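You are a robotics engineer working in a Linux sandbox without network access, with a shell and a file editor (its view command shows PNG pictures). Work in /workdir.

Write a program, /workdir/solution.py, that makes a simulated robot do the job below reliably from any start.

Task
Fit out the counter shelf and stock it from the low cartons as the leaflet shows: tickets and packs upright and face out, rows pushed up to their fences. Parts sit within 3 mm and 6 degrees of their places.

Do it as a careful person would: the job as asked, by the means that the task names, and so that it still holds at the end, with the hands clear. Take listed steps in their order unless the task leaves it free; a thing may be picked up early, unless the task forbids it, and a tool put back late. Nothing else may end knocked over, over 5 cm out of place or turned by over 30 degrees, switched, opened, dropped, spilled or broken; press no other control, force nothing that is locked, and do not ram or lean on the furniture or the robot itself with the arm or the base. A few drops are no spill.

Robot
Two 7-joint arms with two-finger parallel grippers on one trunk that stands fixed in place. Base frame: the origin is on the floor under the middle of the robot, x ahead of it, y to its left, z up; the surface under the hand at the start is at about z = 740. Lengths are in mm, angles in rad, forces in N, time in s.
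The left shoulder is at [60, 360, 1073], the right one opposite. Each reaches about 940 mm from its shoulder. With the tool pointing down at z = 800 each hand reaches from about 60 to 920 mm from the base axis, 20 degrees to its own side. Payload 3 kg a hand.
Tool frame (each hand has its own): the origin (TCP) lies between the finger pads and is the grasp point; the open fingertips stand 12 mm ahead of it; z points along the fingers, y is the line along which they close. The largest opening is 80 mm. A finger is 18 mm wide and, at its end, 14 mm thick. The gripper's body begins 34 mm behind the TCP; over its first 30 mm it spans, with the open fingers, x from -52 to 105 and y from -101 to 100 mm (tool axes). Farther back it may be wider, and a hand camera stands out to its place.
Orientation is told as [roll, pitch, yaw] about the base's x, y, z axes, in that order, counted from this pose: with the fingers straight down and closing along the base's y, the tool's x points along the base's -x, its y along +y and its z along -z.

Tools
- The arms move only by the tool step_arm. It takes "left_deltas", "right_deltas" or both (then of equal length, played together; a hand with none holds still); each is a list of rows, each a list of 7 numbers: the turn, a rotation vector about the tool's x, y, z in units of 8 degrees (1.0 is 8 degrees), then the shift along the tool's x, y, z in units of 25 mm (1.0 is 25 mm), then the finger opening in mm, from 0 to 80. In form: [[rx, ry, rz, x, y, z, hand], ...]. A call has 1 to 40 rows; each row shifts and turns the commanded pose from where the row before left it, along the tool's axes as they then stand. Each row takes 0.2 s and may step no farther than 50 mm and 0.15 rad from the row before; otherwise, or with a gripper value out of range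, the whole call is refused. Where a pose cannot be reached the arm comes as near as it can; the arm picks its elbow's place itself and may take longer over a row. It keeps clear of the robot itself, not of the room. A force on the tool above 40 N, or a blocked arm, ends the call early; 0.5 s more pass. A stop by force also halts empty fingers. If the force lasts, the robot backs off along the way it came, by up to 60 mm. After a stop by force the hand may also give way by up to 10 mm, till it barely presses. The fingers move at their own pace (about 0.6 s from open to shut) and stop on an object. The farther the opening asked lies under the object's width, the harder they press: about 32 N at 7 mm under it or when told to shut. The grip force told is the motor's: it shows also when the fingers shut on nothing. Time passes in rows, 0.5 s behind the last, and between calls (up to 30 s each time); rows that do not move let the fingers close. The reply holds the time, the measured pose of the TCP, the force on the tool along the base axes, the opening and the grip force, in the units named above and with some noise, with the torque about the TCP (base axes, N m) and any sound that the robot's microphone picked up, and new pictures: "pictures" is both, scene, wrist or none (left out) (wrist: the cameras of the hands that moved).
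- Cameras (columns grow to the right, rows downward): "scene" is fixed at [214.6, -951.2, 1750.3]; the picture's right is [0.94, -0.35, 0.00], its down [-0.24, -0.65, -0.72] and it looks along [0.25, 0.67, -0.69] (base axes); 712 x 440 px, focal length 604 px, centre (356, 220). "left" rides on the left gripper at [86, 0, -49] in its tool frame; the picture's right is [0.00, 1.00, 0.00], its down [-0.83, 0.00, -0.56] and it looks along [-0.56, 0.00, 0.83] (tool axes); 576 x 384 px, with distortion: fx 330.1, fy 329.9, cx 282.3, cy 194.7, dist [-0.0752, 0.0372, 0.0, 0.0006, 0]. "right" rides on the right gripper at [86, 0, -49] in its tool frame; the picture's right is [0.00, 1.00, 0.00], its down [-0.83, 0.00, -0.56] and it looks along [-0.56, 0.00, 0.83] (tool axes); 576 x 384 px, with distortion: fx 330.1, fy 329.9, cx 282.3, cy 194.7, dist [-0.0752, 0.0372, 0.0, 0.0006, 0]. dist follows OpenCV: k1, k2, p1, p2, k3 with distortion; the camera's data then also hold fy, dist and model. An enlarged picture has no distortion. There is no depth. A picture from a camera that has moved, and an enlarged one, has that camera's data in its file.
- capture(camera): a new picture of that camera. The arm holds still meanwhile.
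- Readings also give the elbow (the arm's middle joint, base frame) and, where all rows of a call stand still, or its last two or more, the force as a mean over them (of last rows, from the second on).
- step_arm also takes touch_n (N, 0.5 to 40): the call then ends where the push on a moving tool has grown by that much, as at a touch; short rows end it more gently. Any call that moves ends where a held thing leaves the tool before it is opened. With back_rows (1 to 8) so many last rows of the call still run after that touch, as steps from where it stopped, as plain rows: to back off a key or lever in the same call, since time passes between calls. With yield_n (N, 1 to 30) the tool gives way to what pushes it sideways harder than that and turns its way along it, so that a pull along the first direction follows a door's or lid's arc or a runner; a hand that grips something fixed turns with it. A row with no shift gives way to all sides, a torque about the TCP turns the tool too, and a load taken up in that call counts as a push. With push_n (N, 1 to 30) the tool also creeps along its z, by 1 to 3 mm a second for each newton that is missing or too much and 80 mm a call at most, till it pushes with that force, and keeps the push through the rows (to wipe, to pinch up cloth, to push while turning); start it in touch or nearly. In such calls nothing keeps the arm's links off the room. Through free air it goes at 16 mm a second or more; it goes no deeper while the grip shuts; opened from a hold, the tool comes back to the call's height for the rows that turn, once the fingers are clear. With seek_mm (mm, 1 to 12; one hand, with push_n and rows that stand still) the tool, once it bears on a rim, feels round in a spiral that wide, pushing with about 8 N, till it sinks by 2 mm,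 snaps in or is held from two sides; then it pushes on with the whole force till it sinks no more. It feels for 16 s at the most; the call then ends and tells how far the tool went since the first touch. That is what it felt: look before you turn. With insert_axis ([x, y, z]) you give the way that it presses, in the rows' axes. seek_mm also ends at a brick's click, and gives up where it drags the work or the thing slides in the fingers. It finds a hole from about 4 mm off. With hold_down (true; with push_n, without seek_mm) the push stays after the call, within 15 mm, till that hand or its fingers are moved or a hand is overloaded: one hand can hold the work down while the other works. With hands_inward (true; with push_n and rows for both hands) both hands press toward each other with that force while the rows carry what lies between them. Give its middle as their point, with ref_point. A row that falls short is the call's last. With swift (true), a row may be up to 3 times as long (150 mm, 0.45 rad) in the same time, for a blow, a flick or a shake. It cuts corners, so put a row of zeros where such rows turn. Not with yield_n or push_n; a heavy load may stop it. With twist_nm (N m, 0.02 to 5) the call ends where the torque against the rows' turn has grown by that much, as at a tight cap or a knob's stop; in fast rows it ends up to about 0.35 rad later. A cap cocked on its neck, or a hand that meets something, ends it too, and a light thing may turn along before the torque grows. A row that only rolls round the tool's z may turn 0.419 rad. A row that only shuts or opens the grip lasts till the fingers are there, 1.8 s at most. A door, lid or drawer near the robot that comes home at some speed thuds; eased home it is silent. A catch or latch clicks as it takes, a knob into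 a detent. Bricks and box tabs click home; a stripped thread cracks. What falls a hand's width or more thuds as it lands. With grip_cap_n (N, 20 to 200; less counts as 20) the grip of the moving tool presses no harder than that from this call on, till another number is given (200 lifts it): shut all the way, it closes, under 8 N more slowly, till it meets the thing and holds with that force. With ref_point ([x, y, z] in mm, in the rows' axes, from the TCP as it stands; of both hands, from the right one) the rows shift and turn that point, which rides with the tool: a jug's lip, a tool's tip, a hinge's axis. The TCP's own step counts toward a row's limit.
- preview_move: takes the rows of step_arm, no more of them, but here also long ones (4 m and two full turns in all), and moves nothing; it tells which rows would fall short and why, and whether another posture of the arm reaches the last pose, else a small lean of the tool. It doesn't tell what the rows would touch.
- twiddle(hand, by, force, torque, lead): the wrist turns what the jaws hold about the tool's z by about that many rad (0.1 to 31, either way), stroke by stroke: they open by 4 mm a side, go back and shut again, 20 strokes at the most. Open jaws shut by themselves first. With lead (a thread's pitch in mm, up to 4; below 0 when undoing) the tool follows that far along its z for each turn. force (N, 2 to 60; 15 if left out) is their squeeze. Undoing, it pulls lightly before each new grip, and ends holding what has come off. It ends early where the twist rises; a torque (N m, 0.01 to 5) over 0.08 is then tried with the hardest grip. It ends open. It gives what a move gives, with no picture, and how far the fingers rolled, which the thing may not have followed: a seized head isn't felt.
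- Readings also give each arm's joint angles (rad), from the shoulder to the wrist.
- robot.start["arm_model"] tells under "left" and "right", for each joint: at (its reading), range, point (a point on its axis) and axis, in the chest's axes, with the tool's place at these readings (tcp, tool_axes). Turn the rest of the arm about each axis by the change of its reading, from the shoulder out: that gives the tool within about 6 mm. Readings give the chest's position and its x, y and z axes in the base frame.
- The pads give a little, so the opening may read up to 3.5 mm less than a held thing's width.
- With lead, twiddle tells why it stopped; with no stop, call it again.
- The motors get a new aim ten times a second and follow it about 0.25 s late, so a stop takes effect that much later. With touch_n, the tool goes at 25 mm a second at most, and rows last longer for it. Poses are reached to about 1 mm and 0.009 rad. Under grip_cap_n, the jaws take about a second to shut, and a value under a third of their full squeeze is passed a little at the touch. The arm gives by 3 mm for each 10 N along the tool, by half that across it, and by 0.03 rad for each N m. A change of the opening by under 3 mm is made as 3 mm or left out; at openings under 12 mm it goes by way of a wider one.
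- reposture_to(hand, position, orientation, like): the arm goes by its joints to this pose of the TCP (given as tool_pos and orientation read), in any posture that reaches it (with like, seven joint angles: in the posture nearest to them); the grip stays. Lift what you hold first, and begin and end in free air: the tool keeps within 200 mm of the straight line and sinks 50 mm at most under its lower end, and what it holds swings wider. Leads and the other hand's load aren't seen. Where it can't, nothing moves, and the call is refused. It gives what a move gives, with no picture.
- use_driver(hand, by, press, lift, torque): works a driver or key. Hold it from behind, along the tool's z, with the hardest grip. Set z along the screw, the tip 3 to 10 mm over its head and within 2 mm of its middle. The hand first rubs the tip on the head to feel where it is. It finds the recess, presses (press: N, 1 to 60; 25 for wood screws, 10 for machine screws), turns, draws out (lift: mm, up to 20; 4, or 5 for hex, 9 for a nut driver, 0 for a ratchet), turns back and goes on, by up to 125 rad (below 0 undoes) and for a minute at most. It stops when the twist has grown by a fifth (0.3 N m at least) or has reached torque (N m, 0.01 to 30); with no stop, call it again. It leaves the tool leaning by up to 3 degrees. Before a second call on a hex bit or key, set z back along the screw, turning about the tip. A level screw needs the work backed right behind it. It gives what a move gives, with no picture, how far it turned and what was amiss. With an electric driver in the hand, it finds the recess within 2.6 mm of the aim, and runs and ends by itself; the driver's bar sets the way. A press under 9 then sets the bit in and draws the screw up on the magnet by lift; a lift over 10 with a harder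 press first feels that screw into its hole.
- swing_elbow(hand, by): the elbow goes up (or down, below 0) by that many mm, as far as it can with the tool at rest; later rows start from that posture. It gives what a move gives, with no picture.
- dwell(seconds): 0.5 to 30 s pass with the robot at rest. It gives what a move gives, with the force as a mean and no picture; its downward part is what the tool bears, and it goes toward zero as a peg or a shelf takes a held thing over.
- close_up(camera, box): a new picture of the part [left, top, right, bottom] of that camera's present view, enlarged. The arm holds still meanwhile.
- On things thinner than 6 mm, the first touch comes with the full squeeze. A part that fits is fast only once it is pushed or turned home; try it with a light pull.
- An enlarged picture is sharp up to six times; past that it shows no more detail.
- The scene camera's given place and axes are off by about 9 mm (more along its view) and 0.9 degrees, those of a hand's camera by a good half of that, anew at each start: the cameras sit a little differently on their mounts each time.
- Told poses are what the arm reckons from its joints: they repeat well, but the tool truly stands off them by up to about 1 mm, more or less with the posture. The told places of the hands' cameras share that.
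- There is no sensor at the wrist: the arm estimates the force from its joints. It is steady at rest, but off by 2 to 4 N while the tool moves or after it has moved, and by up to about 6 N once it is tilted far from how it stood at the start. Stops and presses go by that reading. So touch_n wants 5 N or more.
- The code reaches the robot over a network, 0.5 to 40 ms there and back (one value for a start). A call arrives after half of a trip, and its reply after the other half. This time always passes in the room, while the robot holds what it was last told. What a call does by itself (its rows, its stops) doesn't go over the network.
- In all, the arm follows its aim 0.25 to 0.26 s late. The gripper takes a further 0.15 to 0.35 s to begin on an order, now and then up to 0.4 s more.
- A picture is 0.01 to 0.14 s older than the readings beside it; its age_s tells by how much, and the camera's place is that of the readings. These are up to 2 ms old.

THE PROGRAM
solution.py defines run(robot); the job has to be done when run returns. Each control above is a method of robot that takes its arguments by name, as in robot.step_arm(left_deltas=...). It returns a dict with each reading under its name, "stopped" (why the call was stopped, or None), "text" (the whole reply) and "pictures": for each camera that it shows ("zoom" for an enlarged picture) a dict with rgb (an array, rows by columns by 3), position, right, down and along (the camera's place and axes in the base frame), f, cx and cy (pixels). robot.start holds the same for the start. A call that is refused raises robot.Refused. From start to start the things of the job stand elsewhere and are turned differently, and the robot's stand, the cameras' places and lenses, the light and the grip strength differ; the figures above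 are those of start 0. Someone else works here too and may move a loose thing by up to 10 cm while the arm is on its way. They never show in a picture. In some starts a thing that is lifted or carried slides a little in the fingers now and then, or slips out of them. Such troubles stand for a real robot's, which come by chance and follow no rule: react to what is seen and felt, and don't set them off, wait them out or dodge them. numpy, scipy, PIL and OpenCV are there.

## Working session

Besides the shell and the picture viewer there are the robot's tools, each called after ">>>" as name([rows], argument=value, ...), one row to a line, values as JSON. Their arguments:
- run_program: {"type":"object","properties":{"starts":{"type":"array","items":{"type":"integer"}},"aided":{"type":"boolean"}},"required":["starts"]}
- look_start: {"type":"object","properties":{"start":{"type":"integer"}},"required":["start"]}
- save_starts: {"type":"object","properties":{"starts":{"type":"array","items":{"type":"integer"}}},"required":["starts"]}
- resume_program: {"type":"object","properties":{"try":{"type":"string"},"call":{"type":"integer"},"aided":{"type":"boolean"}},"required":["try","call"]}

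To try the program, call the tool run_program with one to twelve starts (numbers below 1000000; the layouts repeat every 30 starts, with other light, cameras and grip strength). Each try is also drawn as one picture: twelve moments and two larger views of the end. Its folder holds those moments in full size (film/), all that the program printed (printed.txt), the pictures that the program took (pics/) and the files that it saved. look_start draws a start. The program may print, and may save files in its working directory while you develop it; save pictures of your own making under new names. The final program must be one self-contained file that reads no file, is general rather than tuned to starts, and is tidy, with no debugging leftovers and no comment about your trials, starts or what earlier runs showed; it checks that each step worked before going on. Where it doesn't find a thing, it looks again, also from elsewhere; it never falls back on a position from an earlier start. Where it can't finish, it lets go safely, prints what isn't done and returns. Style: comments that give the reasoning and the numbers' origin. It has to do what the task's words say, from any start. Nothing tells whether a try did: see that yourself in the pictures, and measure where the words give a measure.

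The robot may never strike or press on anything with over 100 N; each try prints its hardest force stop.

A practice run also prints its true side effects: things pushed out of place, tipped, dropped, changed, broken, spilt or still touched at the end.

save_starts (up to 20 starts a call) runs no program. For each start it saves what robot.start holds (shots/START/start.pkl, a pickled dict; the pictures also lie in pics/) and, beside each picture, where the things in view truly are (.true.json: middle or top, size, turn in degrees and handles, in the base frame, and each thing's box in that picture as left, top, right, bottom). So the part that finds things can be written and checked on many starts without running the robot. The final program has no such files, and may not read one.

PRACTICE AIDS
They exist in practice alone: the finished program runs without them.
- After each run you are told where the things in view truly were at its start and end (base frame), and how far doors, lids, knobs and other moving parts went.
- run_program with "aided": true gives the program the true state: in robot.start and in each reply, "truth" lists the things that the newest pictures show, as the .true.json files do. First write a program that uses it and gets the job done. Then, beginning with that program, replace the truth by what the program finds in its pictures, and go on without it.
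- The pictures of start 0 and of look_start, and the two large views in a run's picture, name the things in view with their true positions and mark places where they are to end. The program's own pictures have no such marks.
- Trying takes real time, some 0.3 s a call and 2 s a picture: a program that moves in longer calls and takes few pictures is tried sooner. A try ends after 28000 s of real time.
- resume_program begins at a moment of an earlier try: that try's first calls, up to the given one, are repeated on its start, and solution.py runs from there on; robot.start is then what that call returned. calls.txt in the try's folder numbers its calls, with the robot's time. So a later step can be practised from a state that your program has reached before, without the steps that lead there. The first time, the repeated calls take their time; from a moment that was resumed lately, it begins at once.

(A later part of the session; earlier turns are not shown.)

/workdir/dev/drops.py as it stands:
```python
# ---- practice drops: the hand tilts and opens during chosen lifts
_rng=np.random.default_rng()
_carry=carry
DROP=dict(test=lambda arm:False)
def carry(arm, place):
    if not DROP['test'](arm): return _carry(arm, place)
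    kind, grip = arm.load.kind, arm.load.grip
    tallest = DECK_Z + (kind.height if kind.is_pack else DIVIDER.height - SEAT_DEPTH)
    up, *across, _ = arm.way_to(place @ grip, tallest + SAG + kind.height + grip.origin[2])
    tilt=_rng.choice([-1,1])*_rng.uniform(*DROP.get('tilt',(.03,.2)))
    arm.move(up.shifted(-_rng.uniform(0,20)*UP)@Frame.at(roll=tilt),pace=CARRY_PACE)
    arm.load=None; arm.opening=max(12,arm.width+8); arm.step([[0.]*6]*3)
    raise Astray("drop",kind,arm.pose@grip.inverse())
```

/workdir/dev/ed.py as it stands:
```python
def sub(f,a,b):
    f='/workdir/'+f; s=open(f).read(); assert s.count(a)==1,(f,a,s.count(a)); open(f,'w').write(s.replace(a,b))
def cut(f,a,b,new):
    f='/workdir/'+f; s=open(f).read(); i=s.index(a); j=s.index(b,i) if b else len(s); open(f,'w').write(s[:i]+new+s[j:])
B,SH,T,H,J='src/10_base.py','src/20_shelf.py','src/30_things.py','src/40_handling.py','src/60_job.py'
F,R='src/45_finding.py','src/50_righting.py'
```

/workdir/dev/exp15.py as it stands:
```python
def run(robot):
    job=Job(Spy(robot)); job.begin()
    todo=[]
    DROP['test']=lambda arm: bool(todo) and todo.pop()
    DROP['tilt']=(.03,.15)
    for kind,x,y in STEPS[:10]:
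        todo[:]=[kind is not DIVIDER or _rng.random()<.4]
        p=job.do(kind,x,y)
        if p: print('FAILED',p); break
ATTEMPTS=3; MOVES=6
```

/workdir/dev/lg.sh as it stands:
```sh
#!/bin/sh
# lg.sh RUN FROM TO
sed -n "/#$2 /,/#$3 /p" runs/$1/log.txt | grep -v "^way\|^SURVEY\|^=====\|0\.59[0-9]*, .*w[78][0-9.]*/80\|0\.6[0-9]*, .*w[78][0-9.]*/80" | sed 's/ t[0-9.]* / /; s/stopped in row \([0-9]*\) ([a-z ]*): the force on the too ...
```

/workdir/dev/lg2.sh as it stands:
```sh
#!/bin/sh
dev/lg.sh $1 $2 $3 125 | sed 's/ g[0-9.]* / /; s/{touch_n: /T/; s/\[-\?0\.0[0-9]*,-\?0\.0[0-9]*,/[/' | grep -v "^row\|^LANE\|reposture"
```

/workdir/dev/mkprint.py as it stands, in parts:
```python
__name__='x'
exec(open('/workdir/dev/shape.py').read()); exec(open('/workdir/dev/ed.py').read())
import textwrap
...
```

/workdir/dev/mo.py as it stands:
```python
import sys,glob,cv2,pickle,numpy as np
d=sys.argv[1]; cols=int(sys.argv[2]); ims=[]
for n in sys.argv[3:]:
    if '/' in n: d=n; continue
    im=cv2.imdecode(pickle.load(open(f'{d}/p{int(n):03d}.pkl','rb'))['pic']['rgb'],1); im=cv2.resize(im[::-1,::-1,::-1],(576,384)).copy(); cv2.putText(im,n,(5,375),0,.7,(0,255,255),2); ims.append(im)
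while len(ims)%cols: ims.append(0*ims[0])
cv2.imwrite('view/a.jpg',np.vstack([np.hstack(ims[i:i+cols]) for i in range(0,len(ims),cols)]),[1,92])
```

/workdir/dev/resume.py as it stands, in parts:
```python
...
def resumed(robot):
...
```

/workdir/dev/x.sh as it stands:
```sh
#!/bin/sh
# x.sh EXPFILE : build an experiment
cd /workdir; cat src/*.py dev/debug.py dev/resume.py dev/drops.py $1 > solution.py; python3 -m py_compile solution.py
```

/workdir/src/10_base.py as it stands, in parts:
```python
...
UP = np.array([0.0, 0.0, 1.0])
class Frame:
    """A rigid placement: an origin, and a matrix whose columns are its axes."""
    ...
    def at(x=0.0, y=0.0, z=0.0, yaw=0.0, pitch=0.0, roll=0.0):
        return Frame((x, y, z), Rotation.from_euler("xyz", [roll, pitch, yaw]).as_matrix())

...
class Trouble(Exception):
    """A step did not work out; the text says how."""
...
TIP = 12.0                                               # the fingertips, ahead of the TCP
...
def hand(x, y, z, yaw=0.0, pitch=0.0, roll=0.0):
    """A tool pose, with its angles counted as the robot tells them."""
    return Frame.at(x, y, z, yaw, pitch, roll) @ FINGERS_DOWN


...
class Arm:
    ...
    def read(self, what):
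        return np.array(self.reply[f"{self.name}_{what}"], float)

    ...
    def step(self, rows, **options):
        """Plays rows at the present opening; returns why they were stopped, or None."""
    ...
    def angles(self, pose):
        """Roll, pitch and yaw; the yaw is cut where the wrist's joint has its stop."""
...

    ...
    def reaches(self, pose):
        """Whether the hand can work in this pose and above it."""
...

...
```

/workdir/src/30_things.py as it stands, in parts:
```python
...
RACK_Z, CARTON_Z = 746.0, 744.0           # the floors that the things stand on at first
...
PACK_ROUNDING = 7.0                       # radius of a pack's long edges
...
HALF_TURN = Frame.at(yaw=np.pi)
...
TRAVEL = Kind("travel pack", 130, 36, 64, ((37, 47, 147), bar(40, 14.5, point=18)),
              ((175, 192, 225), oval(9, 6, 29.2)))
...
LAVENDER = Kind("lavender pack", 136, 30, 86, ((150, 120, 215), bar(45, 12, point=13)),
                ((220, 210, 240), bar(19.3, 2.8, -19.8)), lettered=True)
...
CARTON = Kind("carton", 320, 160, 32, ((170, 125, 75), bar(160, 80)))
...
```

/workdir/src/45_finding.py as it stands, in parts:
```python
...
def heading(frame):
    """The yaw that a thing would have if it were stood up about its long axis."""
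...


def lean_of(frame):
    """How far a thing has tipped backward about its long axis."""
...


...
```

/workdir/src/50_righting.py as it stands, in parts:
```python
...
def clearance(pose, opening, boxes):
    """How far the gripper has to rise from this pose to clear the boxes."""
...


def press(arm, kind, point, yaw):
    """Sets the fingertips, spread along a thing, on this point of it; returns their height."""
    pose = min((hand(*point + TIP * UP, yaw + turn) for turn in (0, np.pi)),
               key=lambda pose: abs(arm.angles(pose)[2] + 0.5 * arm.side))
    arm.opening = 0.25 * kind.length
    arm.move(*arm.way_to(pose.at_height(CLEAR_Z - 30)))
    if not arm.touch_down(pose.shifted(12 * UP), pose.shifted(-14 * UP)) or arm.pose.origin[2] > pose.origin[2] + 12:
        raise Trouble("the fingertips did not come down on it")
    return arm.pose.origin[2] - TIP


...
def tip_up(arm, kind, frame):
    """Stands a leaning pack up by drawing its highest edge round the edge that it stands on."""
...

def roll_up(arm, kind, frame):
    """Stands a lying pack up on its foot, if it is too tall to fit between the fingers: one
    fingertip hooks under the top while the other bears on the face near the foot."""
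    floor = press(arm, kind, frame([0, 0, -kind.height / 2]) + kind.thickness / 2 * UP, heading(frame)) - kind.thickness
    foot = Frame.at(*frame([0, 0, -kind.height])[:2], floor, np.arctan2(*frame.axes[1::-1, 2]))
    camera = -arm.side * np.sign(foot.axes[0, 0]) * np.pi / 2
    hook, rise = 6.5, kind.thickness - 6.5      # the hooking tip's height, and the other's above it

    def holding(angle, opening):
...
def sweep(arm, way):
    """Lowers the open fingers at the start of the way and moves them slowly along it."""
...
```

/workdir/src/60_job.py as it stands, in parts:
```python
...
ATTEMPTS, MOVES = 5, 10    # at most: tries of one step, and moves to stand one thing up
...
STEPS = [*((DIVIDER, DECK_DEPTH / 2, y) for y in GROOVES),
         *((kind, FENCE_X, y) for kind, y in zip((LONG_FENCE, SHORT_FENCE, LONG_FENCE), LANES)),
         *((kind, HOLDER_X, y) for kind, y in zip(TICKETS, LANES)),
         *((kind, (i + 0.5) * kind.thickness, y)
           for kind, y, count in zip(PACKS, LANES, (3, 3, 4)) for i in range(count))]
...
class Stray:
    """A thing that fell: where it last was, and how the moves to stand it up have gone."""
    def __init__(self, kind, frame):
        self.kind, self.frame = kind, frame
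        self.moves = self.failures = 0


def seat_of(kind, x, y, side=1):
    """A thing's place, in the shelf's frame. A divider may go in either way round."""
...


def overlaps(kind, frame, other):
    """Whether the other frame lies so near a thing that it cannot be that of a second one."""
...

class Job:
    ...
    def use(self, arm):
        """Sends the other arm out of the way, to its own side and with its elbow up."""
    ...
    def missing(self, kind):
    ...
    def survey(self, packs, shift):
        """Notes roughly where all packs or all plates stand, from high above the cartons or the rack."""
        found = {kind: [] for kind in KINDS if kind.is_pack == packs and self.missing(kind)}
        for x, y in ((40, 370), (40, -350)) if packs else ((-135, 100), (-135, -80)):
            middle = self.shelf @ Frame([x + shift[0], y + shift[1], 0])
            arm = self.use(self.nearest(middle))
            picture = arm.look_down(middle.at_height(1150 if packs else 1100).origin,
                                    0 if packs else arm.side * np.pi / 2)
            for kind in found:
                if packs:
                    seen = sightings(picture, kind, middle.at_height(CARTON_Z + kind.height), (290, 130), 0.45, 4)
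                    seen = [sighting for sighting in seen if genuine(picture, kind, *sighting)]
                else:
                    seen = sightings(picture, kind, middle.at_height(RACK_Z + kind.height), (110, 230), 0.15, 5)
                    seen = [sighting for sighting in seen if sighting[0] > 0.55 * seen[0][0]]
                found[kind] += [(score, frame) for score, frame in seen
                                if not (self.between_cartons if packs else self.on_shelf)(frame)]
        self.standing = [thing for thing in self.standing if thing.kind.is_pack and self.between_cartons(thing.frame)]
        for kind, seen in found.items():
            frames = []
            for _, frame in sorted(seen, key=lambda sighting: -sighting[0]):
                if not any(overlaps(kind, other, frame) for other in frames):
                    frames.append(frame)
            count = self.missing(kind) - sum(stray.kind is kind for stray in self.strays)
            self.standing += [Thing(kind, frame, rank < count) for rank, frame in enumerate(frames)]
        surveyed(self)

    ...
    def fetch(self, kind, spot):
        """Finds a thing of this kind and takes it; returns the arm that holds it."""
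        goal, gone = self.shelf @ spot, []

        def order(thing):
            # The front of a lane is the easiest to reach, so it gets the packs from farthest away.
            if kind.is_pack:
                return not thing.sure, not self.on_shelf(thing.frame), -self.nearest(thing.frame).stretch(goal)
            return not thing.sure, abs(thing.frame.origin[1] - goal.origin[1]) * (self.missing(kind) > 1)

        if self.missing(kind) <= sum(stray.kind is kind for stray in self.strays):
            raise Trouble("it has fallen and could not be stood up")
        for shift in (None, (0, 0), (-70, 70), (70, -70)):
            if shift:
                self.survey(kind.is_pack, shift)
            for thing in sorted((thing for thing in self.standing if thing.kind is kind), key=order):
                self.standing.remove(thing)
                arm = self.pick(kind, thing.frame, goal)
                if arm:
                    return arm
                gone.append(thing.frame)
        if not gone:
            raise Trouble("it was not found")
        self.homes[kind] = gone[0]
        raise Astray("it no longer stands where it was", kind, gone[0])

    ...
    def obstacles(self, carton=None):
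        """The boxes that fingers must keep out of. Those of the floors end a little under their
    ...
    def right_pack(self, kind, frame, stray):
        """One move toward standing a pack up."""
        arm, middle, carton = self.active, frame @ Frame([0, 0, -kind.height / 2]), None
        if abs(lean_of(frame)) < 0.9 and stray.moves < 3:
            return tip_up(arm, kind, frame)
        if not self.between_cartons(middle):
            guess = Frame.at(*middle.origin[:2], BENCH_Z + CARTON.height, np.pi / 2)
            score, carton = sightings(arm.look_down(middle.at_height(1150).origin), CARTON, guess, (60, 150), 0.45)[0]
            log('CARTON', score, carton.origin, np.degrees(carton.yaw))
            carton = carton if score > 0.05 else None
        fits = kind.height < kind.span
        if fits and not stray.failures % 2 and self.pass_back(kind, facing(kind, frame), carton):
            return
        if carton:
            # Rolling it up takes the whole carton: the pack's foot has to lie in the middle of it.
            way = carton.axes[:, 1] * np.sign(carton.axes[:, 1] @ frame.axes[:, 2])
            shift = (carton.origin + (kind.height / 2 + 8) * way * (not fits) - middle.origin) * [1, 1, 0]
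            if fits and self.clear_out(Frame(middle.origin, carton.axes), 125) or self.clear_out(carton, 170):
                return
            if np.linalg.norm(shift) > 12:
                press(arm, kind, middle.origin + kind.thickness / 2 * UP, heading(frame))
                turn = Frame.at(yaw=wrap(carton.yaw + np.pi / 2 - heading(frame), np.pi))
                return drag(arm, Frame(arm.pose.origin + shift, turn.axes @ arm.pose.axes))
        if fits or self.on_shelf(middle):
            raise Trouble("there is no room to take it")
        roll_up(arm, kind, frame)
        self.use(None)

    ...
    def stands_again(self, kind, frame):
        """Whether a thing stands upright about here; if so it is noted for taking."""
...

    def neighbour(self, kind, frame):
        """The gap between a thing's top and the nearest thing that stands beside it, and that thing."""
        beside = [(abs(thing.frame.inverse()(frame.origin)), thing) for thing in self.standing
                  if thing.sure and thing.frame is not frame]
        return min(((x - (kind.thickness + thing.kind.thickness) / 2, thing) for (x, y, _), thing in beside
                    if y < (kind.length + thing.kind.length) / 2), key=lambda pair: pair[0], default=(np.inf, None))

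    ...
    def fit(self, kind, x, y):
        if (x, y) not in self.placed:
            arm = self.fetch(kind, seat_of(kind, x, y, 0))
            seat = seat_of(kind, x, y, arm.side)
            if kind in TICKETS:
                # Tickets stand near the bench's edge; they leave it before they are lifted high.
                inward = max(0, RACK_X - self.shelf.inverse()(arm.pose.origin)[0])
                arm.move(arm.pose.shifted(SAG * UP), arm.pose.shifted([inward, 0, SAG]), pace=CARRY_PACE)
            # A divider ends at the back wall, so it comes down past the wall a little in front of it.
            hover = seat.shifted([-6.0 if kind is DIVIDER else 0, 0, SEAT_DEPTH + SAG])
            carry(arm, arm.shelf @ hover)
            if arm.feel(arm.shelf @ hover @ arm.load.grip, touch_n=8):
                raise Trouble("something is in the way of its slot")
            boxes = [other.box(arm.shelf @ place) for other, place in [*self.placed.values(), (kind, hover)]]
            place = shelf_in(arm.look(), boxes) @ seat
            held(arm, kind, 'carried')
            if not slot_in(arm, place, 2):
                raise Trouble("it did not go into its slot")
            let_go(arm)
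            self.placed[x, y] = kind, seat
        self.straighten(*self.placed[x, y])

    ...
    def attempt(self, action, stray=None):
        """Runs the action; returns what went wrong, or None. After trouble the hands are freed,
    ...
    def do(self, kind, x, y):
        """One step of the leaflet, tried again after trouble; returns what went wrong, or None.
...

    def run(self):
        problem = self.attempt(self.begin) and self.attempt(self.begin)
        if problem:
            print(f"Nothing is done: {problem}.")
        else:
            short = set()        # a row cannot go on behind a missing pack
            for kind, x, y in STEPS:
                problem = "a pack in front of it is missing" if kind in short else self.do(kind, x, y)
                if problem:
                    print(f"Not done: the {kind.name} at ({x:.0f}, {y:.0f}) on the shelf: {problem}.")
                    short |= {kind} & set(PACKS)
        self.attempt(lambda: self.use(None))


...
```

```bash
cd /workdir; dev/lg2.sh 056_start79 297 411 | cut -c1-125 | grep -v "^placed\|^HELD\|^see\|w29.8\|w33.8\|w32.9\|w36.7"; python3 dev/mo.py runs/056_start79 2 385 387 >/dev/null
```

```text
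#297 r n3 [446.9,-246.1,898.5] [-0.676,-0.007,1.606] F[1.4,-3.4,0.4] w43.7/44  heard: thud
ASTRAY drop
#298 r n1 [451.7,-243.9,900.4] [-0.674,-0.007,1.606] F[-0.5,-3.7,0.5] w43.7/44  
  L308 1.12/0.77 [ 439 -250  773] [ -1   0 -48] err [-1 -1 -1] y-1 t52
#309 r n18 [427.7,-249.8,871.0] [-0.012] F[1.8,-1.2,2.2] w32.2/32  
#310 r n1 [427.7,-249.0,829.0] [-0.01] F[2.5,-2.1,1.9] w32.2/32 T7} 
#311 r n13 [427.2,-249.1,815.7] [-0.01] F[0.6,-1.1,2.4] w32.2/32 T5.5} TOUCH9
TIP 47.84905338238493 55.6026923838039 803.3994925018304
#312 r n31 [491.9,-249.5,801.0] [-0.01] F[-0.4,-1.7,0.6] w32.2/32 {push_n: 5} 
#313 r n6 [491.7,-248.8,820.5] [-0.01] F[2.1,-1.4,0.1] w32.2/32  
  L323 1.12/0.00 [ 441 -251  773] [  0   0 -53] err [-1 -1  0] y0 t55
CARTON 0.16861370205879211 [ 570.83 -245.94  772.  ] 90.08792431144798
GAP 31.487044173516722 pocket pack
#330 r n7 [508.9,-245.4,885.6] [1.555] F[0.4,-1.1,1.5] w36.6/37  
#331 r n2 [508.5,-245.9,822.2] [1.553] F[1.6,-1.1,1.3] w36.6/37 T8} 
touch [-0.03  0.08  0.42]
#338 r n2 [445.1,10.4,834.3] [-0.005] F[1.4,-1.2,2.2] w32.8/33  
#339 r n7 [445.1,9.9,875.8] [-0.005] F[3.0,-0.5,1.9] w32.8/33  
  L349 1.06/0.00 [ 442 -251  773] [ -1   0 -54] err [ 0 -1  0] y0 t55
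CARTON 0.17943474650382996 [ 570.59 -245.91  772.  ] 89.9611209578758
GAP inf None
#356 r n29 [572.0,-245.8,865.6] [-1.545] F[1.5,-0.9,2.1] w41.0/41  
#357 r n2 [571.1,-245.7,805.0] [-1.543] F[2.3,-0.5,0.7] w41.0/41 T8} 
touch [-0.73  0.53 -0.78]
#364 r n2 [445.1,71.2,815.8] [0.003] F[0.6,-1.0,2.2] w36.6/37  
#365 r n7 [445.0,70.9,857.7] [0.003] F[3.5,-0.3,2.1] w36.6/37  
  L375 1.08/0.00 [ 442 -251  773] [  0   0 -54] err [ 0 -1  0] y0 t55
CARTON 0.18122993409633636 [ 570.57 -245.71  772.  ] 89.99827277399022
#378 r n18 [442.7,-250.1,870.3] [-0.007] F[0.5,1.8,2.0] w32.3/32  
#379 r n2 [441.6,-250.3,814.3] [-0.012] F[2.8,0.6,2.5] w32.3/32 T7} 
#380 r n13 [442.1,-250.7,813.6] [-0.012] F[1.7,-1.4,3.3] w32.3/32 T5.5} TOUCH3
#381 r n40 [562.1,-245.6,786.3] [-0.003] F[2.0,-0.7,1.3] w32.3/32 {push_n: 5} 
#382 r n3 [570.9,-245.3,783.9] [-0.003] F[-0.5,-0.1,0.9] w32.3/32 {push_n: 5} 
#383 r n6 [570.8,-245.3,804.3] [-0.005] F[1.1,-0.3,0.8] w32.3/32  
  L393 1.07/0.00 [ 442 -251  773] [  0   0 -55] err [-1 -1  0] y0 t56
CARTON 0.18231971561908722 [ 570.69 -245.59  772.  ] 90.00427546786074
#396 r n18 [442.6,-250.2,870.6] [-0.002] F[1.3,-2.1,1.4] w32.2/32  
#397 r n2 [442.3,-249.8,815.5] [0.0] F[3.5,-1.2,1.7] w32.2/32 T7} 
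#398 r n14 [442.7,-250.0,813.4] [0.0] F[2.8,-0.8,2.8] w32.2/32 T5.5} TOUCH3
#399 r n40 [562.3,-244.8,790.0] [0.0] F[0.5,-1.4,1.0] w32.2/32 {push_n: 5} 
#400 r n3 [571.2,-245.0,787.5] [0.0] F[0.3,-1.9,1.5] w32.2/32 {push_n: 5} 
#401 r n6 [571.3,-245.0,807.1] [0.0] F[1.6,-1.1,-0.2] w32.2/32  
```

View /workdir/view/a.jpg

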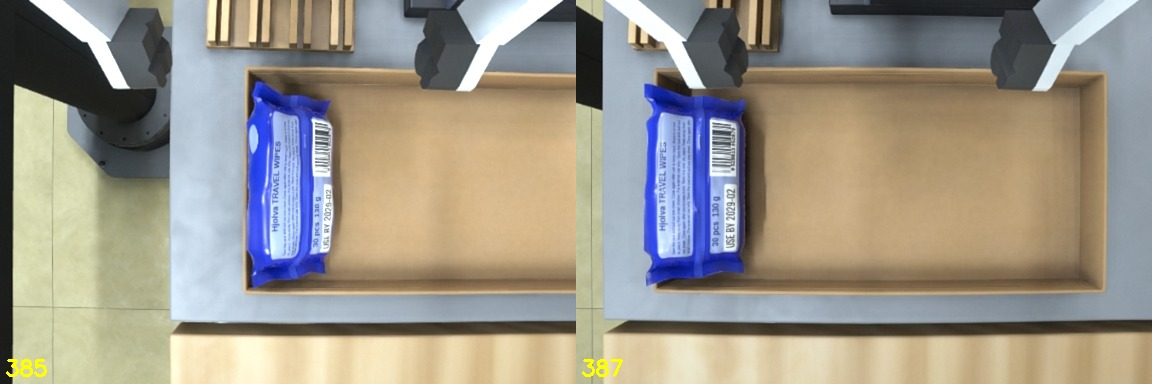

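```bash
cd /workdir && cat > /tmp/e1.py <<'EOF'
exec(open('dev/ed.py').read())
sub(R,'''def press(arm, kind, point, yaw):
    """Sets the fingertips, spread along a thing, on this point of it; returns their height."""
    pose = min((hand(*point + TIP * UP, yaw + turn) for turn in (0, np.pi)),
               key=lambda pose: abs(arm.angles(pose)[2] + 0.5 * arm.side))
''','''def fingertips(arm, point, yaw):
    """The hand with its tips at this point, turned the way round that suits the wrist."""
    return min((hand(*point + TIP * UP, yaw + turn) for turn in (0, np.pi)),
               key=lambda pose: abs(arm.angles(pose)[2] + 0.5 * arm.side))


def press(arm, kind, point, yaw):
    """Sets the fingertips, spread along a thing, on this point of it; returns their height."""
    pose = fingertips(arm, point, yaw)
''')
sub(R,'''def roll_up(''','''def plough(arm, kind, frame, boxes):
    """Pushes a steeply leaning pack from behind, if there is room, over the carton's wall. It rises
    on its foot, or else it slides until it lies flat."""
    if lean_of(frame) < 0:
        frame = frame @ HALF_TURN
    lean, rear = lean_of(frame), frame([kind.thickness / 2 - PACK_ROUNDING, 0, -PACK_ROUNDING])
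    stroke = (kind.height - 2 * PACK_ROUNDING) * np.sin(lean) + PACK_ROUNDING * lean
    touching = Frame.at(*rear[:2], CARTON_Z + max(CARTON.height, kind.height - 43), heading(frame))
    way = [fingertips(arm, touching([PACK_ROUNDING + 9 + x, 0, 0]), heading(frame)) for x in (7, 3 - stroke, 8 - stroke)]
    if not arm.reaches(way[0]) or any(clearance(pose, 0.25 * kind.length, boxes) for pose in way):
        return False
    arm.opening = 0.25 * kind.length
    sweep(arm, way)
    return True


def roll_up(''')
sub(J,"""        if abs(lean_of(frame)) < 0.9 and stray.moves < 3:
            return tip_up(arm, kind, frame)
""","""        if abs(lean_of(frame)) < 1.3 and stray.tips < 3:
            stray.tips += 1
            if abs(lean_of(frame)) > 0.6 and plough(arm, kind, frame, self.obstacles()):
                return
            if abs(lean_of(frame)) < 0.9:
                return tip_up(arm, kind, frame)
""")
sub(J,"self.moves = self.failures = 0","self.moves = self.tips = self.failures = 0")
EOF
python3 /tmp/e1.py
cat > dev/exp19.py <<'EOF'
RESUME=('056_start79',298)
def run(robot):
    job=resumed(robot)
    job.placed={(x,y):(k,seat_of(k,x,y)) for k,x,y in STEPS[:12]}
    job.strays.append(Stray(TRAVEL,Frame.at(447,-246,900)))
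    job.survey(True,(0,0))
    todo=[]
    DROP['test']=lambda arm: bool(todo) and todo.pop()
    for kind,x,y in STEPS[12:]:
        todo[:]=[kind is not TRAVEL]; DROP["tilt"]=(.15,.4) if kind is LAVENDER else (.45,.7)
        p=job.do(kind,x,y)
        if p: print('FAILED',p); break
ATTEMPTS=3; MOVES=7
EOF
dev/x.sh dev/exp19.py
```

```text
(no output)
```

>>> resume_program(try="056_start79", call=298, aided=true)

```text
start 79: the program crashed; ended at 590 s after 10 calls; force stops 0; side effects: none; picture: runs/057_start79/film.png
truly, at the start (base frame, mm): lane divider middle [463.0, 180.0, 774.0], turned -91.0 degrees; lane divider middle [460.0, -20.0, 774.0], turned -91.0 degrees; lane divider middle [494.0, 179.0, 774.0], turned -91.0 degrees; lane divider middle [491.0, -21.0, 774.0], turned -91.0 degrees; long front fence middle [433.0, 229.0, 767.0], turned -91.0 degrees; blue price ticket middle [398.0, -44.0, 771.0], turned -91.0 degrees; short front fence middle [431.0, 80.0, 767.0], turned -91.0 degrees; yellow price ticket middle [401.0, 206.0, 771.0], turned -91.0 degrees; long front fence middle [429.0, -69.0, 767.0], turned -91.0 degrees; purple price ticket middle [400.0, 81.0, 771.0], turned -91.0 degrees; lavender wipes pack middle [500.0, 493.0, 787.0], turned -99.0 degrees; pocket wipes pack middle [562.0, 482.0, 777.0], turned -103.0 degrees; travel wipes pack middle [623.0, 470.0, 776.0], turned -100.0 degrees; lavender wipes pack middle [685.0, 459.0, 787.0], turned 78.0 degrees; pocket wipes pack middle [747.0, 447.0, 777.0], turned -99.0 degrees; travel wipes pack middle [447.0, -246.0, 776.0], turned -89.0 degrees
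truly, at the end (base frame, mm): lane divider middle [643.0, 304.0, 784.0], turned 0.0 degrees; lane divider middle [643.0, 44.0, 784.0], turned 0.0 degrees; lane divider middle [642.0, 156.0, 784.0], turned 0.0 degrees; lane divider middle [642.0, -104.0, 784.0], turned -180.0 degrees; long front fence middle [565.0, 231.0, 777.0], turned -90.0 degrees; blue price ticket middle [540.0, 230.0, 781.0], turned -90.0 degrees; short front fence middle [565.0, 99.0, 778.0], turned -90.0 degrees; yellow price ticket middle [540.0, 100.0, 782.0], turned -90.0 degrees; long front fence middle [565.0, -29.0, 777.0], turned -90.0 degrees; purple price ticket middle [540.0, -30.0, 782.0], turned -90.0 degrees; lavender wipes pack middle [500.0, 493.0, 787.0], turned -99.0 degrees; pocket wipes pack middle [562.0, 482.0, 777.0], turned -103.0 degrees; travel wipes pack middle [623.0, 470.0, 776.0], turned -100.0 degrees; lavender wipes pack middle [685.0, 459.0, 787.0], turned 78.0 degrees; pocket wipes pack middle [747.0, 447.0, 777.0], turned -99.0 degrees; travel wipes pack middle [440.0, -249.0, 774.0], turned -91.0 degrees
Traceback (most recent call last):
  File "solution.py", line 2075, in run
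    p=job.do(kind,x,y)
  File "solution.py", line 1935, in do
    stray.failures += bool(self.attempt(lambda: self.recover(stray), stray))
                           ~~~~~~~~~~~~^^^^^^^^^^^^^^^^^^^^^^^^^^^^^^^^^^^^
  File "solution.py", line 1913, in attempt
    act()
    ~~~^^
  File "solution.py", line 1935, in <lambda>
    stray.failures += bool(self.attempt(lambda: self.recover(stray), stray))
                                                ~~~~~~~~~~~~^^^^^^^
  File "solution.py", line 1759, in recover
    slots = [self.homes[kind], *(self.shelf @ seat_of(*step) for step in STEPS if step[0] is kind)]
             ~~~~~~~~~~^^^^^^
KeyError: <<run_path>.Kind object at 0x7f48db15fac0>
```

```bash
cd /workdir && cat > /tmp/e1.py <<'EOF'
exec(open('dev/ed.py').read())
sub(J,"""            slots = [self.homes[kind], *(self.shelf @ seat_of(*step) for step in STEPS if step[0] is kind)]
            if not kind.is_pack and any(overlaps(kind, slot, stray.frame) and self.stands_again(kind, slot) for slot in slots):
""","""            if not kind.is_pack and self.fell_into_slot(kind, stray.frame):
""")
sub(J,"""    def neighbour(self, kind, frame):
""",'''    def fell_into_slot(self, kind, last):
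        """Whether a plate stands in the slot that it was over, of the rack or of the shelf."""
        slots = [self.homes[kind], *(self.shelf @ seat_of(*step) for step in STEPS if step[0] is kind)]
        return any(overlaps(kind, slot, last) and self.stands_again(kind, slot) for slot in slots)

    def neighbour(self, kind, frame):
''')
EOF
python3 /tmp/e1.py; dev/x.sh dev/exp19.py
```

```text
(no output)
```

>>> resume_program(try="056_start79", call=298, aided=true)

```text
start 79: the program ran to its end; ended at 870 s after 148 calls; force stops 0; side effects: none; picture: runs/058_start79/film.png
truly, at the start (base frame, mm): lane divider middle [463.0, 180.0, 774.0], turned -91.0 degrees; lane divider middle [460.0, -20.0, 774.0], turned -91.0 degrees; lane divider middle [494.0, 179.0, 774.0], turned -91.0 degrees; lane divider middle [491.0, -21.0, 774.0], turned -91.0 degrees; long front fence middle [433.0, 229.0, 767.0], turned -91.0 degrees; blue price ticket middle [398.0, -44.0, 771.0], turned -91.0 degrees; short front fence middle [431.0, 80.0, 767.0], turned -91.0 degrees; yellow price ticket middle [401.0, 206.0, 771.0], turned -91.0 degrees; long front fence middle [429.0, -69.0, 767.0], turned -91.0 degrees; purple price ticket middle [400.0, 81.0, 771.0], turned -91.0 degrees; lavender wipes pack middle [500.0, 493.0, 787.0], turned -99.0 degrees; pocket wipes pack middle [562.0, 482.0, 777.0], turned -103.0 degrees; travel wipes pack middle [623.0, 470.0, 776.0], turned -100.0 degrees; lavender wipes pack middle [685.0, 459.0, 787.0], turned 78.0 degrees; pocket wipes pack middle [747.0, 447.0, 777.0], turned -99.0 degrees; travel wipes pack middle [447.0, -246.0, 776.0], turned -89.0 degrees
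truly, at the end (base frame, mm): lane divider middle [643.0, 304.0, 784.0], turned 0.0 degrees; lane divider middle [643.0, 44.0, 784.0], turned 0.0 degrees; lane divider middle [642.0, 156.0, 784.0], turned 0.0 degrees; lane divider middle [642.0, -104.0, 784.0], turned -180.0 degrees; long front fence middle [565.0, 231.0, 777.0], turned -90.0 degrees; blue price ticket middle [540.0, 230.0, 781.0], turned -90.0 degrees; short front fence middle [565.0, 99.0, 778.0], turned -90.0 degrees; yellow price ticket middle [540.0, 100.0, 782.0], turned -90.0 degrees; long front fence middle [565.0, -29.0, 777.0], turned -90.0 degrees; purple price ticket middle [540.0, -30.0, 782.0], turned -90.0 degrees; lavender wipes pack middle [500.0, 493.0, 787.0], turned -99.0 degrees; pocket wipes pack middle [562.0, 482.0, 777.0], turned -103.0 degrees; travel wipes pack middle [623.0, 470.0, 776.0], turned -100.0 degrees; lavender wipes pack middle [685.0, 459.0, 787.0], turned 78.0 degrees; pocket wipes pack middle [747.0, 447.0, 777.0], turned -99.0 degrees; travel wipes pack middle [475.0, -250.0, 762.0], turned -91.0 degrees
 L318:t52 L332:t90 350 something is in the way where it is to stand;
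 356 lavender pack it was put back; L368:t90 L382:tNone? 394 something is in the way where it is to stand;
 400 lavender pack it was put back; L412:t90 L426:tNone? 438 something is in the way where it is to stand;
 444 lavender pack it was put back;FAILED it has fallen and could not be stood up
```

```bash
cd /workdir; dev/lg2.sh 058_start79 318 392 | cut -c1-135 | grep -v "^placed\|^HELD"
```

```text
  L318 1.17/0.79 [ 439 -250  773] [ -1   0 -48] err [-1 -1 -1] y-1 t52
#319 r n19 [389.4,-248.1,832.7] [-0.01] F[0.5,-0.9,2.8] w32.2/32  
#320 r n1 [389.8,-249.3,797.9] [-0.009] F[1.5,-0.3,1.8] w32.2/32 T7} 
#321 r n5 [389.5,-248.7,788.4] [-0.009] F[2.4,-2.8,2.4] w32.2/32 T5.5} 
#322 r n19 [432.1,-248.0,787.7] [-0.009] F[2.3,-0.9,1.2] w32.2/32 T8} 
  L332 1.03/0.40 [ 476 -251  763] [ -1   0 -94] err [ 1 -1  1] y-1 t90
CARTON 0.2177792340517044 [ 571.55 -246.51  772.  ] 90.03058391368641
see pocket pack 336 0.51 [ 572.02 -246.44  810.  ] -178.6 None
see lavender pack 338 0.5 [ 525.82 -245.83  830.  ] -0.4 None
see lavender pack 340 0.5 [ 526.77 -245.92  830.  ] -0.7 None
GAP 13.228007808511848 pocket pack
see lavender pack 342 0.47 [ 526.96 -245.99  830.  ] -0.8 None
#343 r n7 [527.4,-245.5,886.1] [1.553] F[0.8,1.6,0.8] w36.6/37  
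#344 r n2 [526.3,-244.4,822.0] [1.558] F[0.2,-0.6,2.8] w36.6/37 T8} 
#345 r n2 [526.5,-244.4,822.1] [1.558] F[1.0,-1.1,2.7] w29.8/0 {grip_cap_n: 20} 
#346 r n4 [527.1,-244.9,836.7] [1.558] F[2.3,-1.5,-1.8] w29.8/0  
#347 r n5 [525.4,-244.1,947.3] [1.558] F[1.3,-0.1,-0.7] w29.8/0  
#348 r n12 [444.9,-50.2,946.4] [0.009] F[1.3,-1.6,0.6] w29.8/0  
#349 r n3 [445.5,-50.0,919.9] [0.0] F[2.4,-1.7,1.6] w29.8/0 T7} TOUCH1
#350 r n40 [445.4,-49.9,919.9] [0.0] F[2.6,-1.8,1.4] w29.8/0 T5.5} TOUCH3
touch [ 0.33 -0.29 86.22]
TROUBLE something is in the way where it is to stand
#351 r n2 [445.1,-49.7,946.8] [0.0] F[2.7,-1.1,-0.5] w29.8/0  
#352 r n13 [526.9,-245.6,946.0] [1.552] F[2.5,-0.2,-0.6] w29.8/0  
#353 r n3 [527.6,-244.8,837.4] [1.559] F[2.8,-0.1,3.1] w29.8/0 T7} 
#354 r n10 [527.1,-245.1,821.9] [1.559] F[0.4,-2.6,1.7] w29.8/0 T5.5} TOUCH10
touch [ 0.23  0.03 -0.1 ]
#355 r n2 [526.2,-245.0,821.9] [1.559] F[2.0,-2.1,2.3] w32.8/33  
#356 r n7 [526.5,-245.2,863.6] [1.559] F[1.1,0.5,0.6] w32.8/33  
ASTRAY it was put back
#357 r n4 [526.5,-244.8,901.2] [1.559] F[2.6,-0.5,0.8] w32.8/33  
TROUBLE it has fallen and could not be stood up
#358 r n1 [526.4,-244.7,900.9] [1.559] F[2.5,-0.6,0.7] w32.8/33  
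  L368 1.01/0.18 [ 475 -251  762] [  0   0 -92] err [ 0 -1  0] y-1 t90
CARTON 0.21219198405742645 [ 571.32 -246.5   772.  ] 89.99267996500836
see pocket pack 372 0.55 [ 572.39 -246.    810.  ] -178.6 None
  L382 0.83/0.00 [ 528 -246  785] [-1  0 -3] 
see lavender pack 384 0.47 [ 526.28 -246.91  828.05] -1.0 None
GAP 14.124978141624752 pocket pack
GAP 14.124978141624752 pocket pack
see lavender pack 386 0.48 [ 526.04 -246.75  830.  ] -0.8 None
#387 r n7 [526.2,-245.8,885.1] [1.559] F[0.9,-1.0,3.1] w37.0/37  
#388 r n2 [526.4,-246.3,822.2] [1.559] F[2.4,0.5,2.3] w37.0/37 T8} 
#389 r n2 [525.6,-246.1,822.2] [1.559] F[1.1,-0.3,1.8] w29.8/0 {grip_cap_n: 20} 
#390 r n4 [525.8,-246.1,837.2] [1.559] F[3.6,-0.5,0.9] w29.8/0  
#391 r n5 [525.9,-246.6,946.9] [1.559] F[1.9,1.5,-0.5] w29.8/0  
#392 r n12 [446.0,-48.8,947.1] [0.005] F[3.5,-2.2,-0.9] w29.8/0  
```

```bash
cd /workdir && sed -i 's/^    job.survey(True,(0,0))/    job.standing.append(Thing(LAVENDER,Frame.at(446,-52,842,-np.pi\/2),True)); job.survey(True,(0,0))/' dev/exp19.py && dev/x.sh dev/exp19.py
```

```text
(no output)
```

>>> resume_program(try="056_start79", call=298, aided=true)

```text
start 79: the program ran to its end; ended at 2364 s after 755 calls; force stops 0; side effects: none; picture: runs/059_start79/film.png
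truly, at the start (base frame, mm): lane divider middle [463.0, 180.0, 774.0], turned -91.0 degrees; lane divider middle [460.0, -20.0, 774.0], turned -91.0 degrees; lane divider middle [494.0, 179.0, 774.0], turned -91.0 degrees; lane divider middle [491.0, -21.0, 774.0], turned -91.0 degrees; long front fence middle [433.0, 229.0, 767.0], turned -91.0 degrees; blue price ticket middle [398.0, -44.0, 771.0], turned -91.0 degrees; short front fence middle [431.0, 80.0, 767.0], turned -91.0 degrees; yellow price ticket middle [401.0, 206.0, 771.0], turned -91.0 degrees; long front fence middle [429.0, -69.0, 767.0], turned -91.0 degrees; purple price ticket middle [400.0, 81.0, 771.0], turned -91.0 degrees; lavender wipes pack middle [500.0, 493.0, 787.0], turned -99.0 degrees; pocket wipes pack middle [562.0, 482.0, 777.0], turned -103.0 degrees; travel wipes pack middle [623.0, 470.0, 776.0], turned -100.0 degrees; lavender wipes pack middle [685.0, 459.0, 787.0], turned 78.0 degrees; pocket wipes pack middle [747.0, 447.0, 777.0], turned -99.0 degrees; travel wipes pack middle [447.0, -246.0, 776.0], turned -89.0 degrees
truly, at the end (base frame, mm): lane divider middle [643.0, 304.0, 784.0], turned 0.0 degrees; lane divider middle [643.0, 44.0, 784.0], turned 0.0 degrees; lane divider middle [642.0, 156.0, 784.0], turned 0.0 degrees; lane divider middle [642.0, -104.0, 784.0], turned -180.0 degrees; long front fence middle [565.0, 231.0, 777.0], turned -90.0 degrees; blue price ticket middle [540.0, 230.0, 781.0], turned -90.0 degrees; short front fence middle [565.0, 99.0, 778.0], turned -90.0 degrees; yellow price ticket middle [540.0, 100.0, 782.0], turned -90.0 degrees; long front fence middle [564.0, -29.0, 778.0], turned -90.0 degrees; purple price ticket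 middle [540.0, -30.0, 782.0], turned -90.0 degrees; lavender wipes pack middle [582.0, -31.0, 811.0], turned -90.0 degrees; pocket wipes pack middle [584.0, 100.0, 801.0], turned -90.0 degrees; travel wipes pack middle [623.0, 470.0, 776.0], turned -100.0 degrees; lavender wipes pack middle [443.0, 182.0, 771.0], turned -1.0 degrees; pocket wipes pack middle [618.0, 100.0, 801.0], turned -90.0 degrees; travel wipes pack middle [658.0, 229.0, 800.0], turned -90.0 degrees
 L318:t52 L332:t90 L374:t90 L408:t0
 424 travel pack it does not stand in its row; L435:tNone? L445:tNone? L455:t0 L465:t0
 469 lavender pack it no longer stands where it was;
 486 pocket pack drop; L497:t0
 533 pocket pack drop; L544:t25 L562:t0
 604 pocket pack drop; L615:tNone? L663:tNone? L673:tNone? L683:tNone? L693:tNone? L703:tNone? 703 it is lost;
 714 lavender pack drop; L727:tNone? L737:tNone? L747:tNone? L757:t0 L767:t0 L779:tNone? L789:tNone? L799:tNone? L809:tNone? L821:tNone? 821 it is lost; L848:tNone? L858:tNone? L868:tNone? L878:tNone? L890:tNone? 890 it is lost;
 899 lavender pack drop; L912:t90 921 the fingers did not get round it; L956:t90 965 the fingers did not get round it; L977:t90 986 the fingers did not get round it; L998:t90 L1039:t0
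 1052 lavender pack drop;FAILED drop
```

```bash
cd /workdir; dev/lg2.sh 059_start79 408 470 | cut -c1-135 | grep -v "^placed\|^HELD\|w35.7"; grep "^row 42\|^LANE" runs/059_start79/log.txt | head -5|cut -c1-200; echo;  dev/lg2.sh 059_start79 604 703 | cut -c1-135 | grep -v "^placed\|^HELD\|w29.8\|w32.[89]"; python3 dev/mo.py runs/059_start79 3 424 607 655 719 904 948 >/dev/null
```

```text
  L408 0.96/0.41 [445 252 787] [89  1 -1] err [ 0  1 -1] y90 t0
see travel pack 410 0.63 [445.43 250.6  818.53] 90.2 err [ 0.43 -0.4  -1.47] yaw 90.0 tilt 0
GAP 146.0730214412303 pocket pack
see travel pack 412 0.58 [445.21 250.53 820.  ] 90.0 err [ 0.21 -0.47  0.  ] yaw 90.0 tilt 0
#413 l n18 [444.7,251.3,874.4] [0.0] F[-0.3,-0.5,-0.5] w43.0/43  
#414 l n2 [444.7,251.4,813.7] [-0.002] F[-0.7,3.8,2.2] w43.0/43 T8} 
#415 l n2 [444.7,250.5,813.2] [0.0] F[-0.4,-0.8,0.7] w35.8/0 {grip_cap_n: 20} 
#416 l n4 [444.5,250.9,828.2] [0.0] F[1.2,1.2,-0.4] w35.8/0  
#417 l n4 [444.4,250.3,904.9] [0.0] F[2.1,0.7,-1.6] w35.8/0  
#418 l n12 [677.4,228.7,904.6] [-1.576] F[-2.4,1.3,-0.9] w35.8/0  
#419 l n3 [673.9,229.5,840.3] [-1.574] F[0.0,0.6,-1.5] w35.8/0 T7} 
#420 l n10 [675.2,229.0,825.3] [-1.574] F[-0.1,-0.7,-1.1] w35.8/0 T5.5} TOUCH10
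touch [ 1.12 -0.06 -0.45]
#421 l n2 [674.1,229.3,825.2] [-1.574] F[-0.5,1.0,-0.2] w38.7/39  
#422 l n7 [673.6,229.2,867.6] [-1.574] F[0.0,1.2,-1.0] w38.7/39  
ASTRAY it does not stand in its row
  L435 0.12/-0.03 [695 210 832] [ -4   0 -73] 
  L445 0.05/-0.09 [836 190 779] [ -6   0 -61] 
  L455 0.96/0.38 [624 470 774] [-10   0   2] err [ 1  0 -2] y-10 t0
  L465 0.97/0.28 [624 471 772] [-10   0   2] err [ 1  1 -4] y-10 t0
see travel pack 467 0.61 [624.34 470.2  804.22] -9.1 err [ 1.34  0.2  -3.78] yaw -10.0 tilt 0
GAP 22.69606215280021 lavender pack
see lavender pack 469 0.16 [565.82 515.79 830.  ] -7.6 None
ASTRAY it no longer stands where it was
row 424 0.62 [ 0.01 -0.02  0.  ] 0.0
row 424 0.13 [-12.21  -3.3    0.  ] 174.8
LANE [('tra', [105.6, 130.1, 32.0], -90.0, 0)]
LANE [('tra', [89.6, 130.0, 32.0], -90.0, 0)]
LANE [('poc', [17.2, 0.7, 33.0], -90.0, 0)]

#604 l n3 [445.8,69.9,895.2] [0.613,0.002,-3.135] F[-1.9,2.0,-1.1] w41.8/42  
ASTRAY drop
#605 l n1 [445.7,70.1,899.2] [0.613,0.002,-3.135] F[-1.9,1.0,-0.3] w41.8/42  
  L615 0.91/0.28 [448  51 788] [-91   1  -6] 
see pocket pack 617 0.53 [447.81  53.37 820.81] -89.8 None
GAP 11.845173747241418 lavender pack
see lavender pack 619 0.55 [446.42   8.61 841.68] -90.4 None
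#620 l n18 [445.6,8.8,895.3] [3.129] F[-0.4,0.5,-1.2] w36.6/37  
#621 l n2 [445.8,9.0,833.5] [3.14] F[-0.5,1.3,0.1] w36.6/37 T8} 
touch [ 0.48 -0.19 -0.27]
see pocket pack 631 0.52 [447.67  53.33 822.  ] -90.1 None
#632 l n18 [446.9,53.9,876.5] [3.14] F[-0.3,0.7,-1.1] w40.6/41  
#633 l n2 [446.4,54.3,816.0] [-3.142] F[0.0,1.0,-0.1] w40.6/41 T8} 
#634 l n2 [446.3,54.3,815.9] [-3.142] F[0.2,1.4,0.0] w33.8/0 {grip_cap_n: 20} 
#635 l n4 [446.8,54.3,830.6] [3.142] F[0.0,0.0,-1.3] w33.8/0  
#636 l n4 [446.1,54.5,909.2] [-3.141] F[1.2,0.3,-2.6] w33.8/0  
#637 l n12 [672.3,99.1,907.9] [-1.574] F[-1.7,0.8,-2.6] w33.8/0  
#638 l n3 [668.7,98.6,844.0] [-1.576] F[-0.8,0.5,-1.9] w33.8/0 T7} 
#639 l n10 [668.8,99.0,827.8] [-1.578] F[0.4,-1.6,0.2] w33.8/0 T5.5} TOUCH10
touch [ 0.23 -0.4  -0.25]
#640 l n2 [668.4,99.4,827.8] [-1.576] F[-0.7,0.2,1.7] w36.6/37  
#641 l n7 [667.9,99.0,870.1] [-1.576] F[-0.6,0.5,-1.7] w36.6/37  
#646 l n17 [698.9,99.3,864.9] [-0.003,0.143,-0.002] F[0.1,-0.2,-0.8] w40.0/40  
#647 l n2 [698.8,99.4,800.8] [-0.002,0.143,-0.003] F[-1.5,0.3,0.4] w40.0/40 T8} 
#648 l n7 [680.0,99.3,801.4] [0.003,0.131,-0.003] F[-0.3,-0.1,-0.3] w40.0/40 T8} 
pushed [ 0.42  0.01 -0.23]
#649 l n6 [685.9,100.1,859.6] [0.003,0.131,-0.001] F[-0.4,0.7,-3.2] w40.0/40  
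  L663 -0.50/-0.66 [494 695 792] [  3   1 -87] 
  L673 -0.63/-0.63 [663 561 774] [-109    0  -53] 
  L683 -0.35/-0.59 [540 790 800] [176   0 -20] 
  L693 -0.70/-0.72 [716 260 783] [179   0 -15] 
```

View /workdir/view/a.jpg

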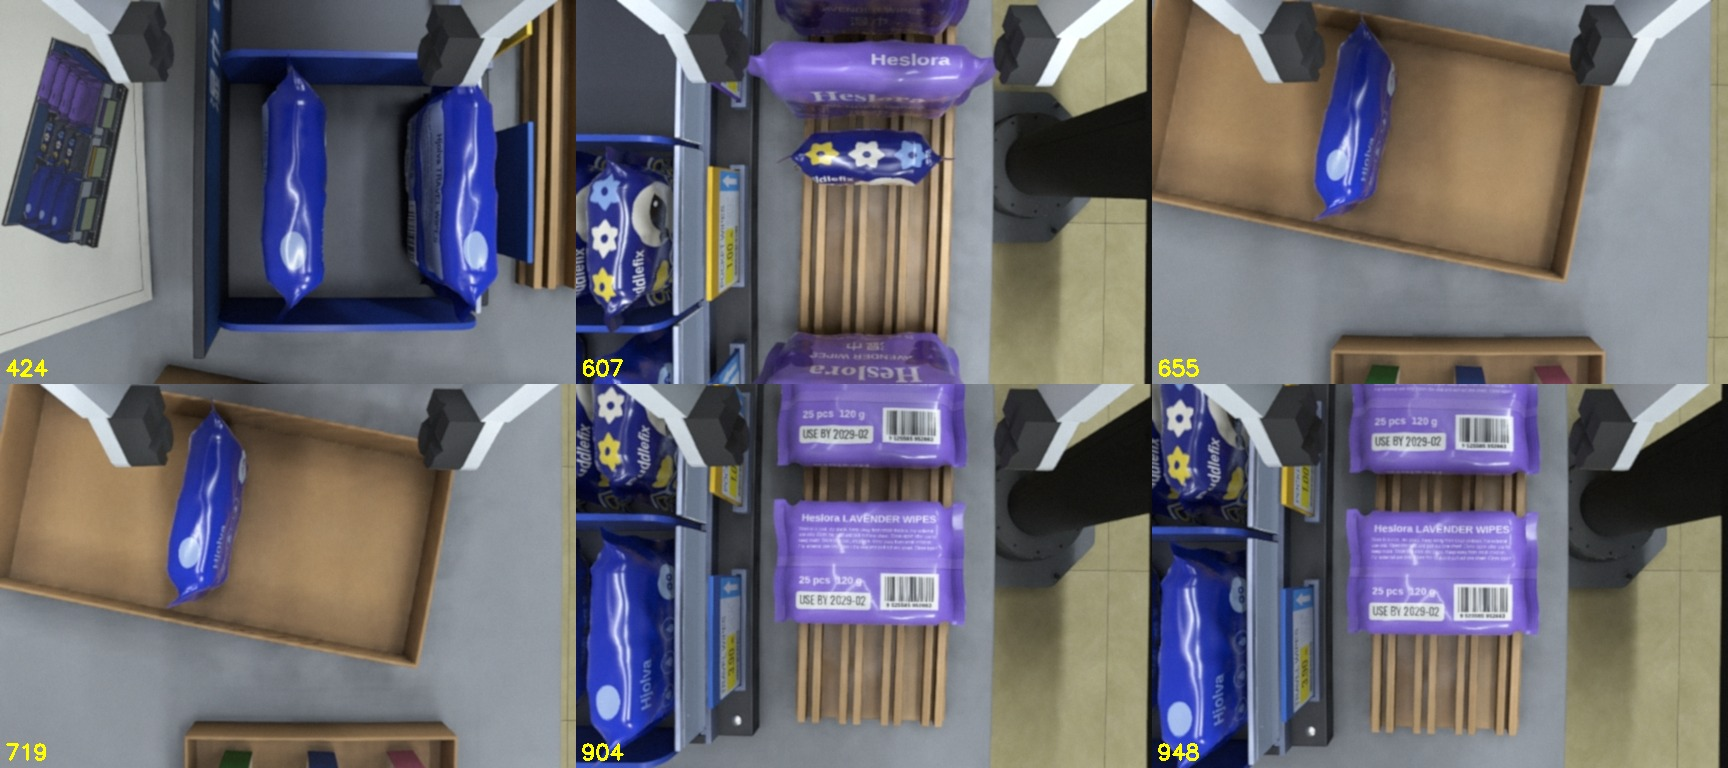

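```bash
cd /workdir && cat > /tmp/e1.py <<'EOF'
exec(open('dev/ed.py').read())
sub(J,"count = self.missing(kind) - sum(stray.kind is kind for stray in self.strays)","count = self.missing(kind) - sum(thing.kind is kind for thing in self.strays + self.standing)")
sub(J,"""        if self.missing(kind) <= sum(stray.kind is kind for stray in self.strays):
            raise Trouble("it has fallen and could not be stood up")
""","""        if (self.missing(kind) <= sum(stray.kind is kind for stray in self.strays)
                and not any(thing.kind is kind and thing.sure for thing in self.standing)):
            raise Trouble("it has fallen and could not be stood up")
""")
cut(J,"    def run(self):","def run(robot):",'''    def run(self):
        problem = self.attempt(self.begin) and self.attempt(self.begin)
        problems = dict.fromkeys(STEPS, problem)
        for step in STEPS:
            problems[step] = problems[step] or self.do(*step)
        self.attempt(lambda: self.use(None))
        for (kind, x, y), problem in problems.items():
            if problem or (x, y) not in self.placed:
                print(f"Not done: the {kind.name} at ({x:.0f}, {y:.0f}) on the shelf:",
                      problem or "it did not stay in its place")


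''')
sub(J,"""        if (x, y) not in self.placed:
            slack =""","""        if len(row) < x // kind.thickness:
            raise Trouble("a pack in front of it is missing")
        if (x, y) not in self.placed:
            slack =""")
EOF
python3 /tmp/e1.py; dev/x.sh dev/exp15.py
```

```text
(no output)
```

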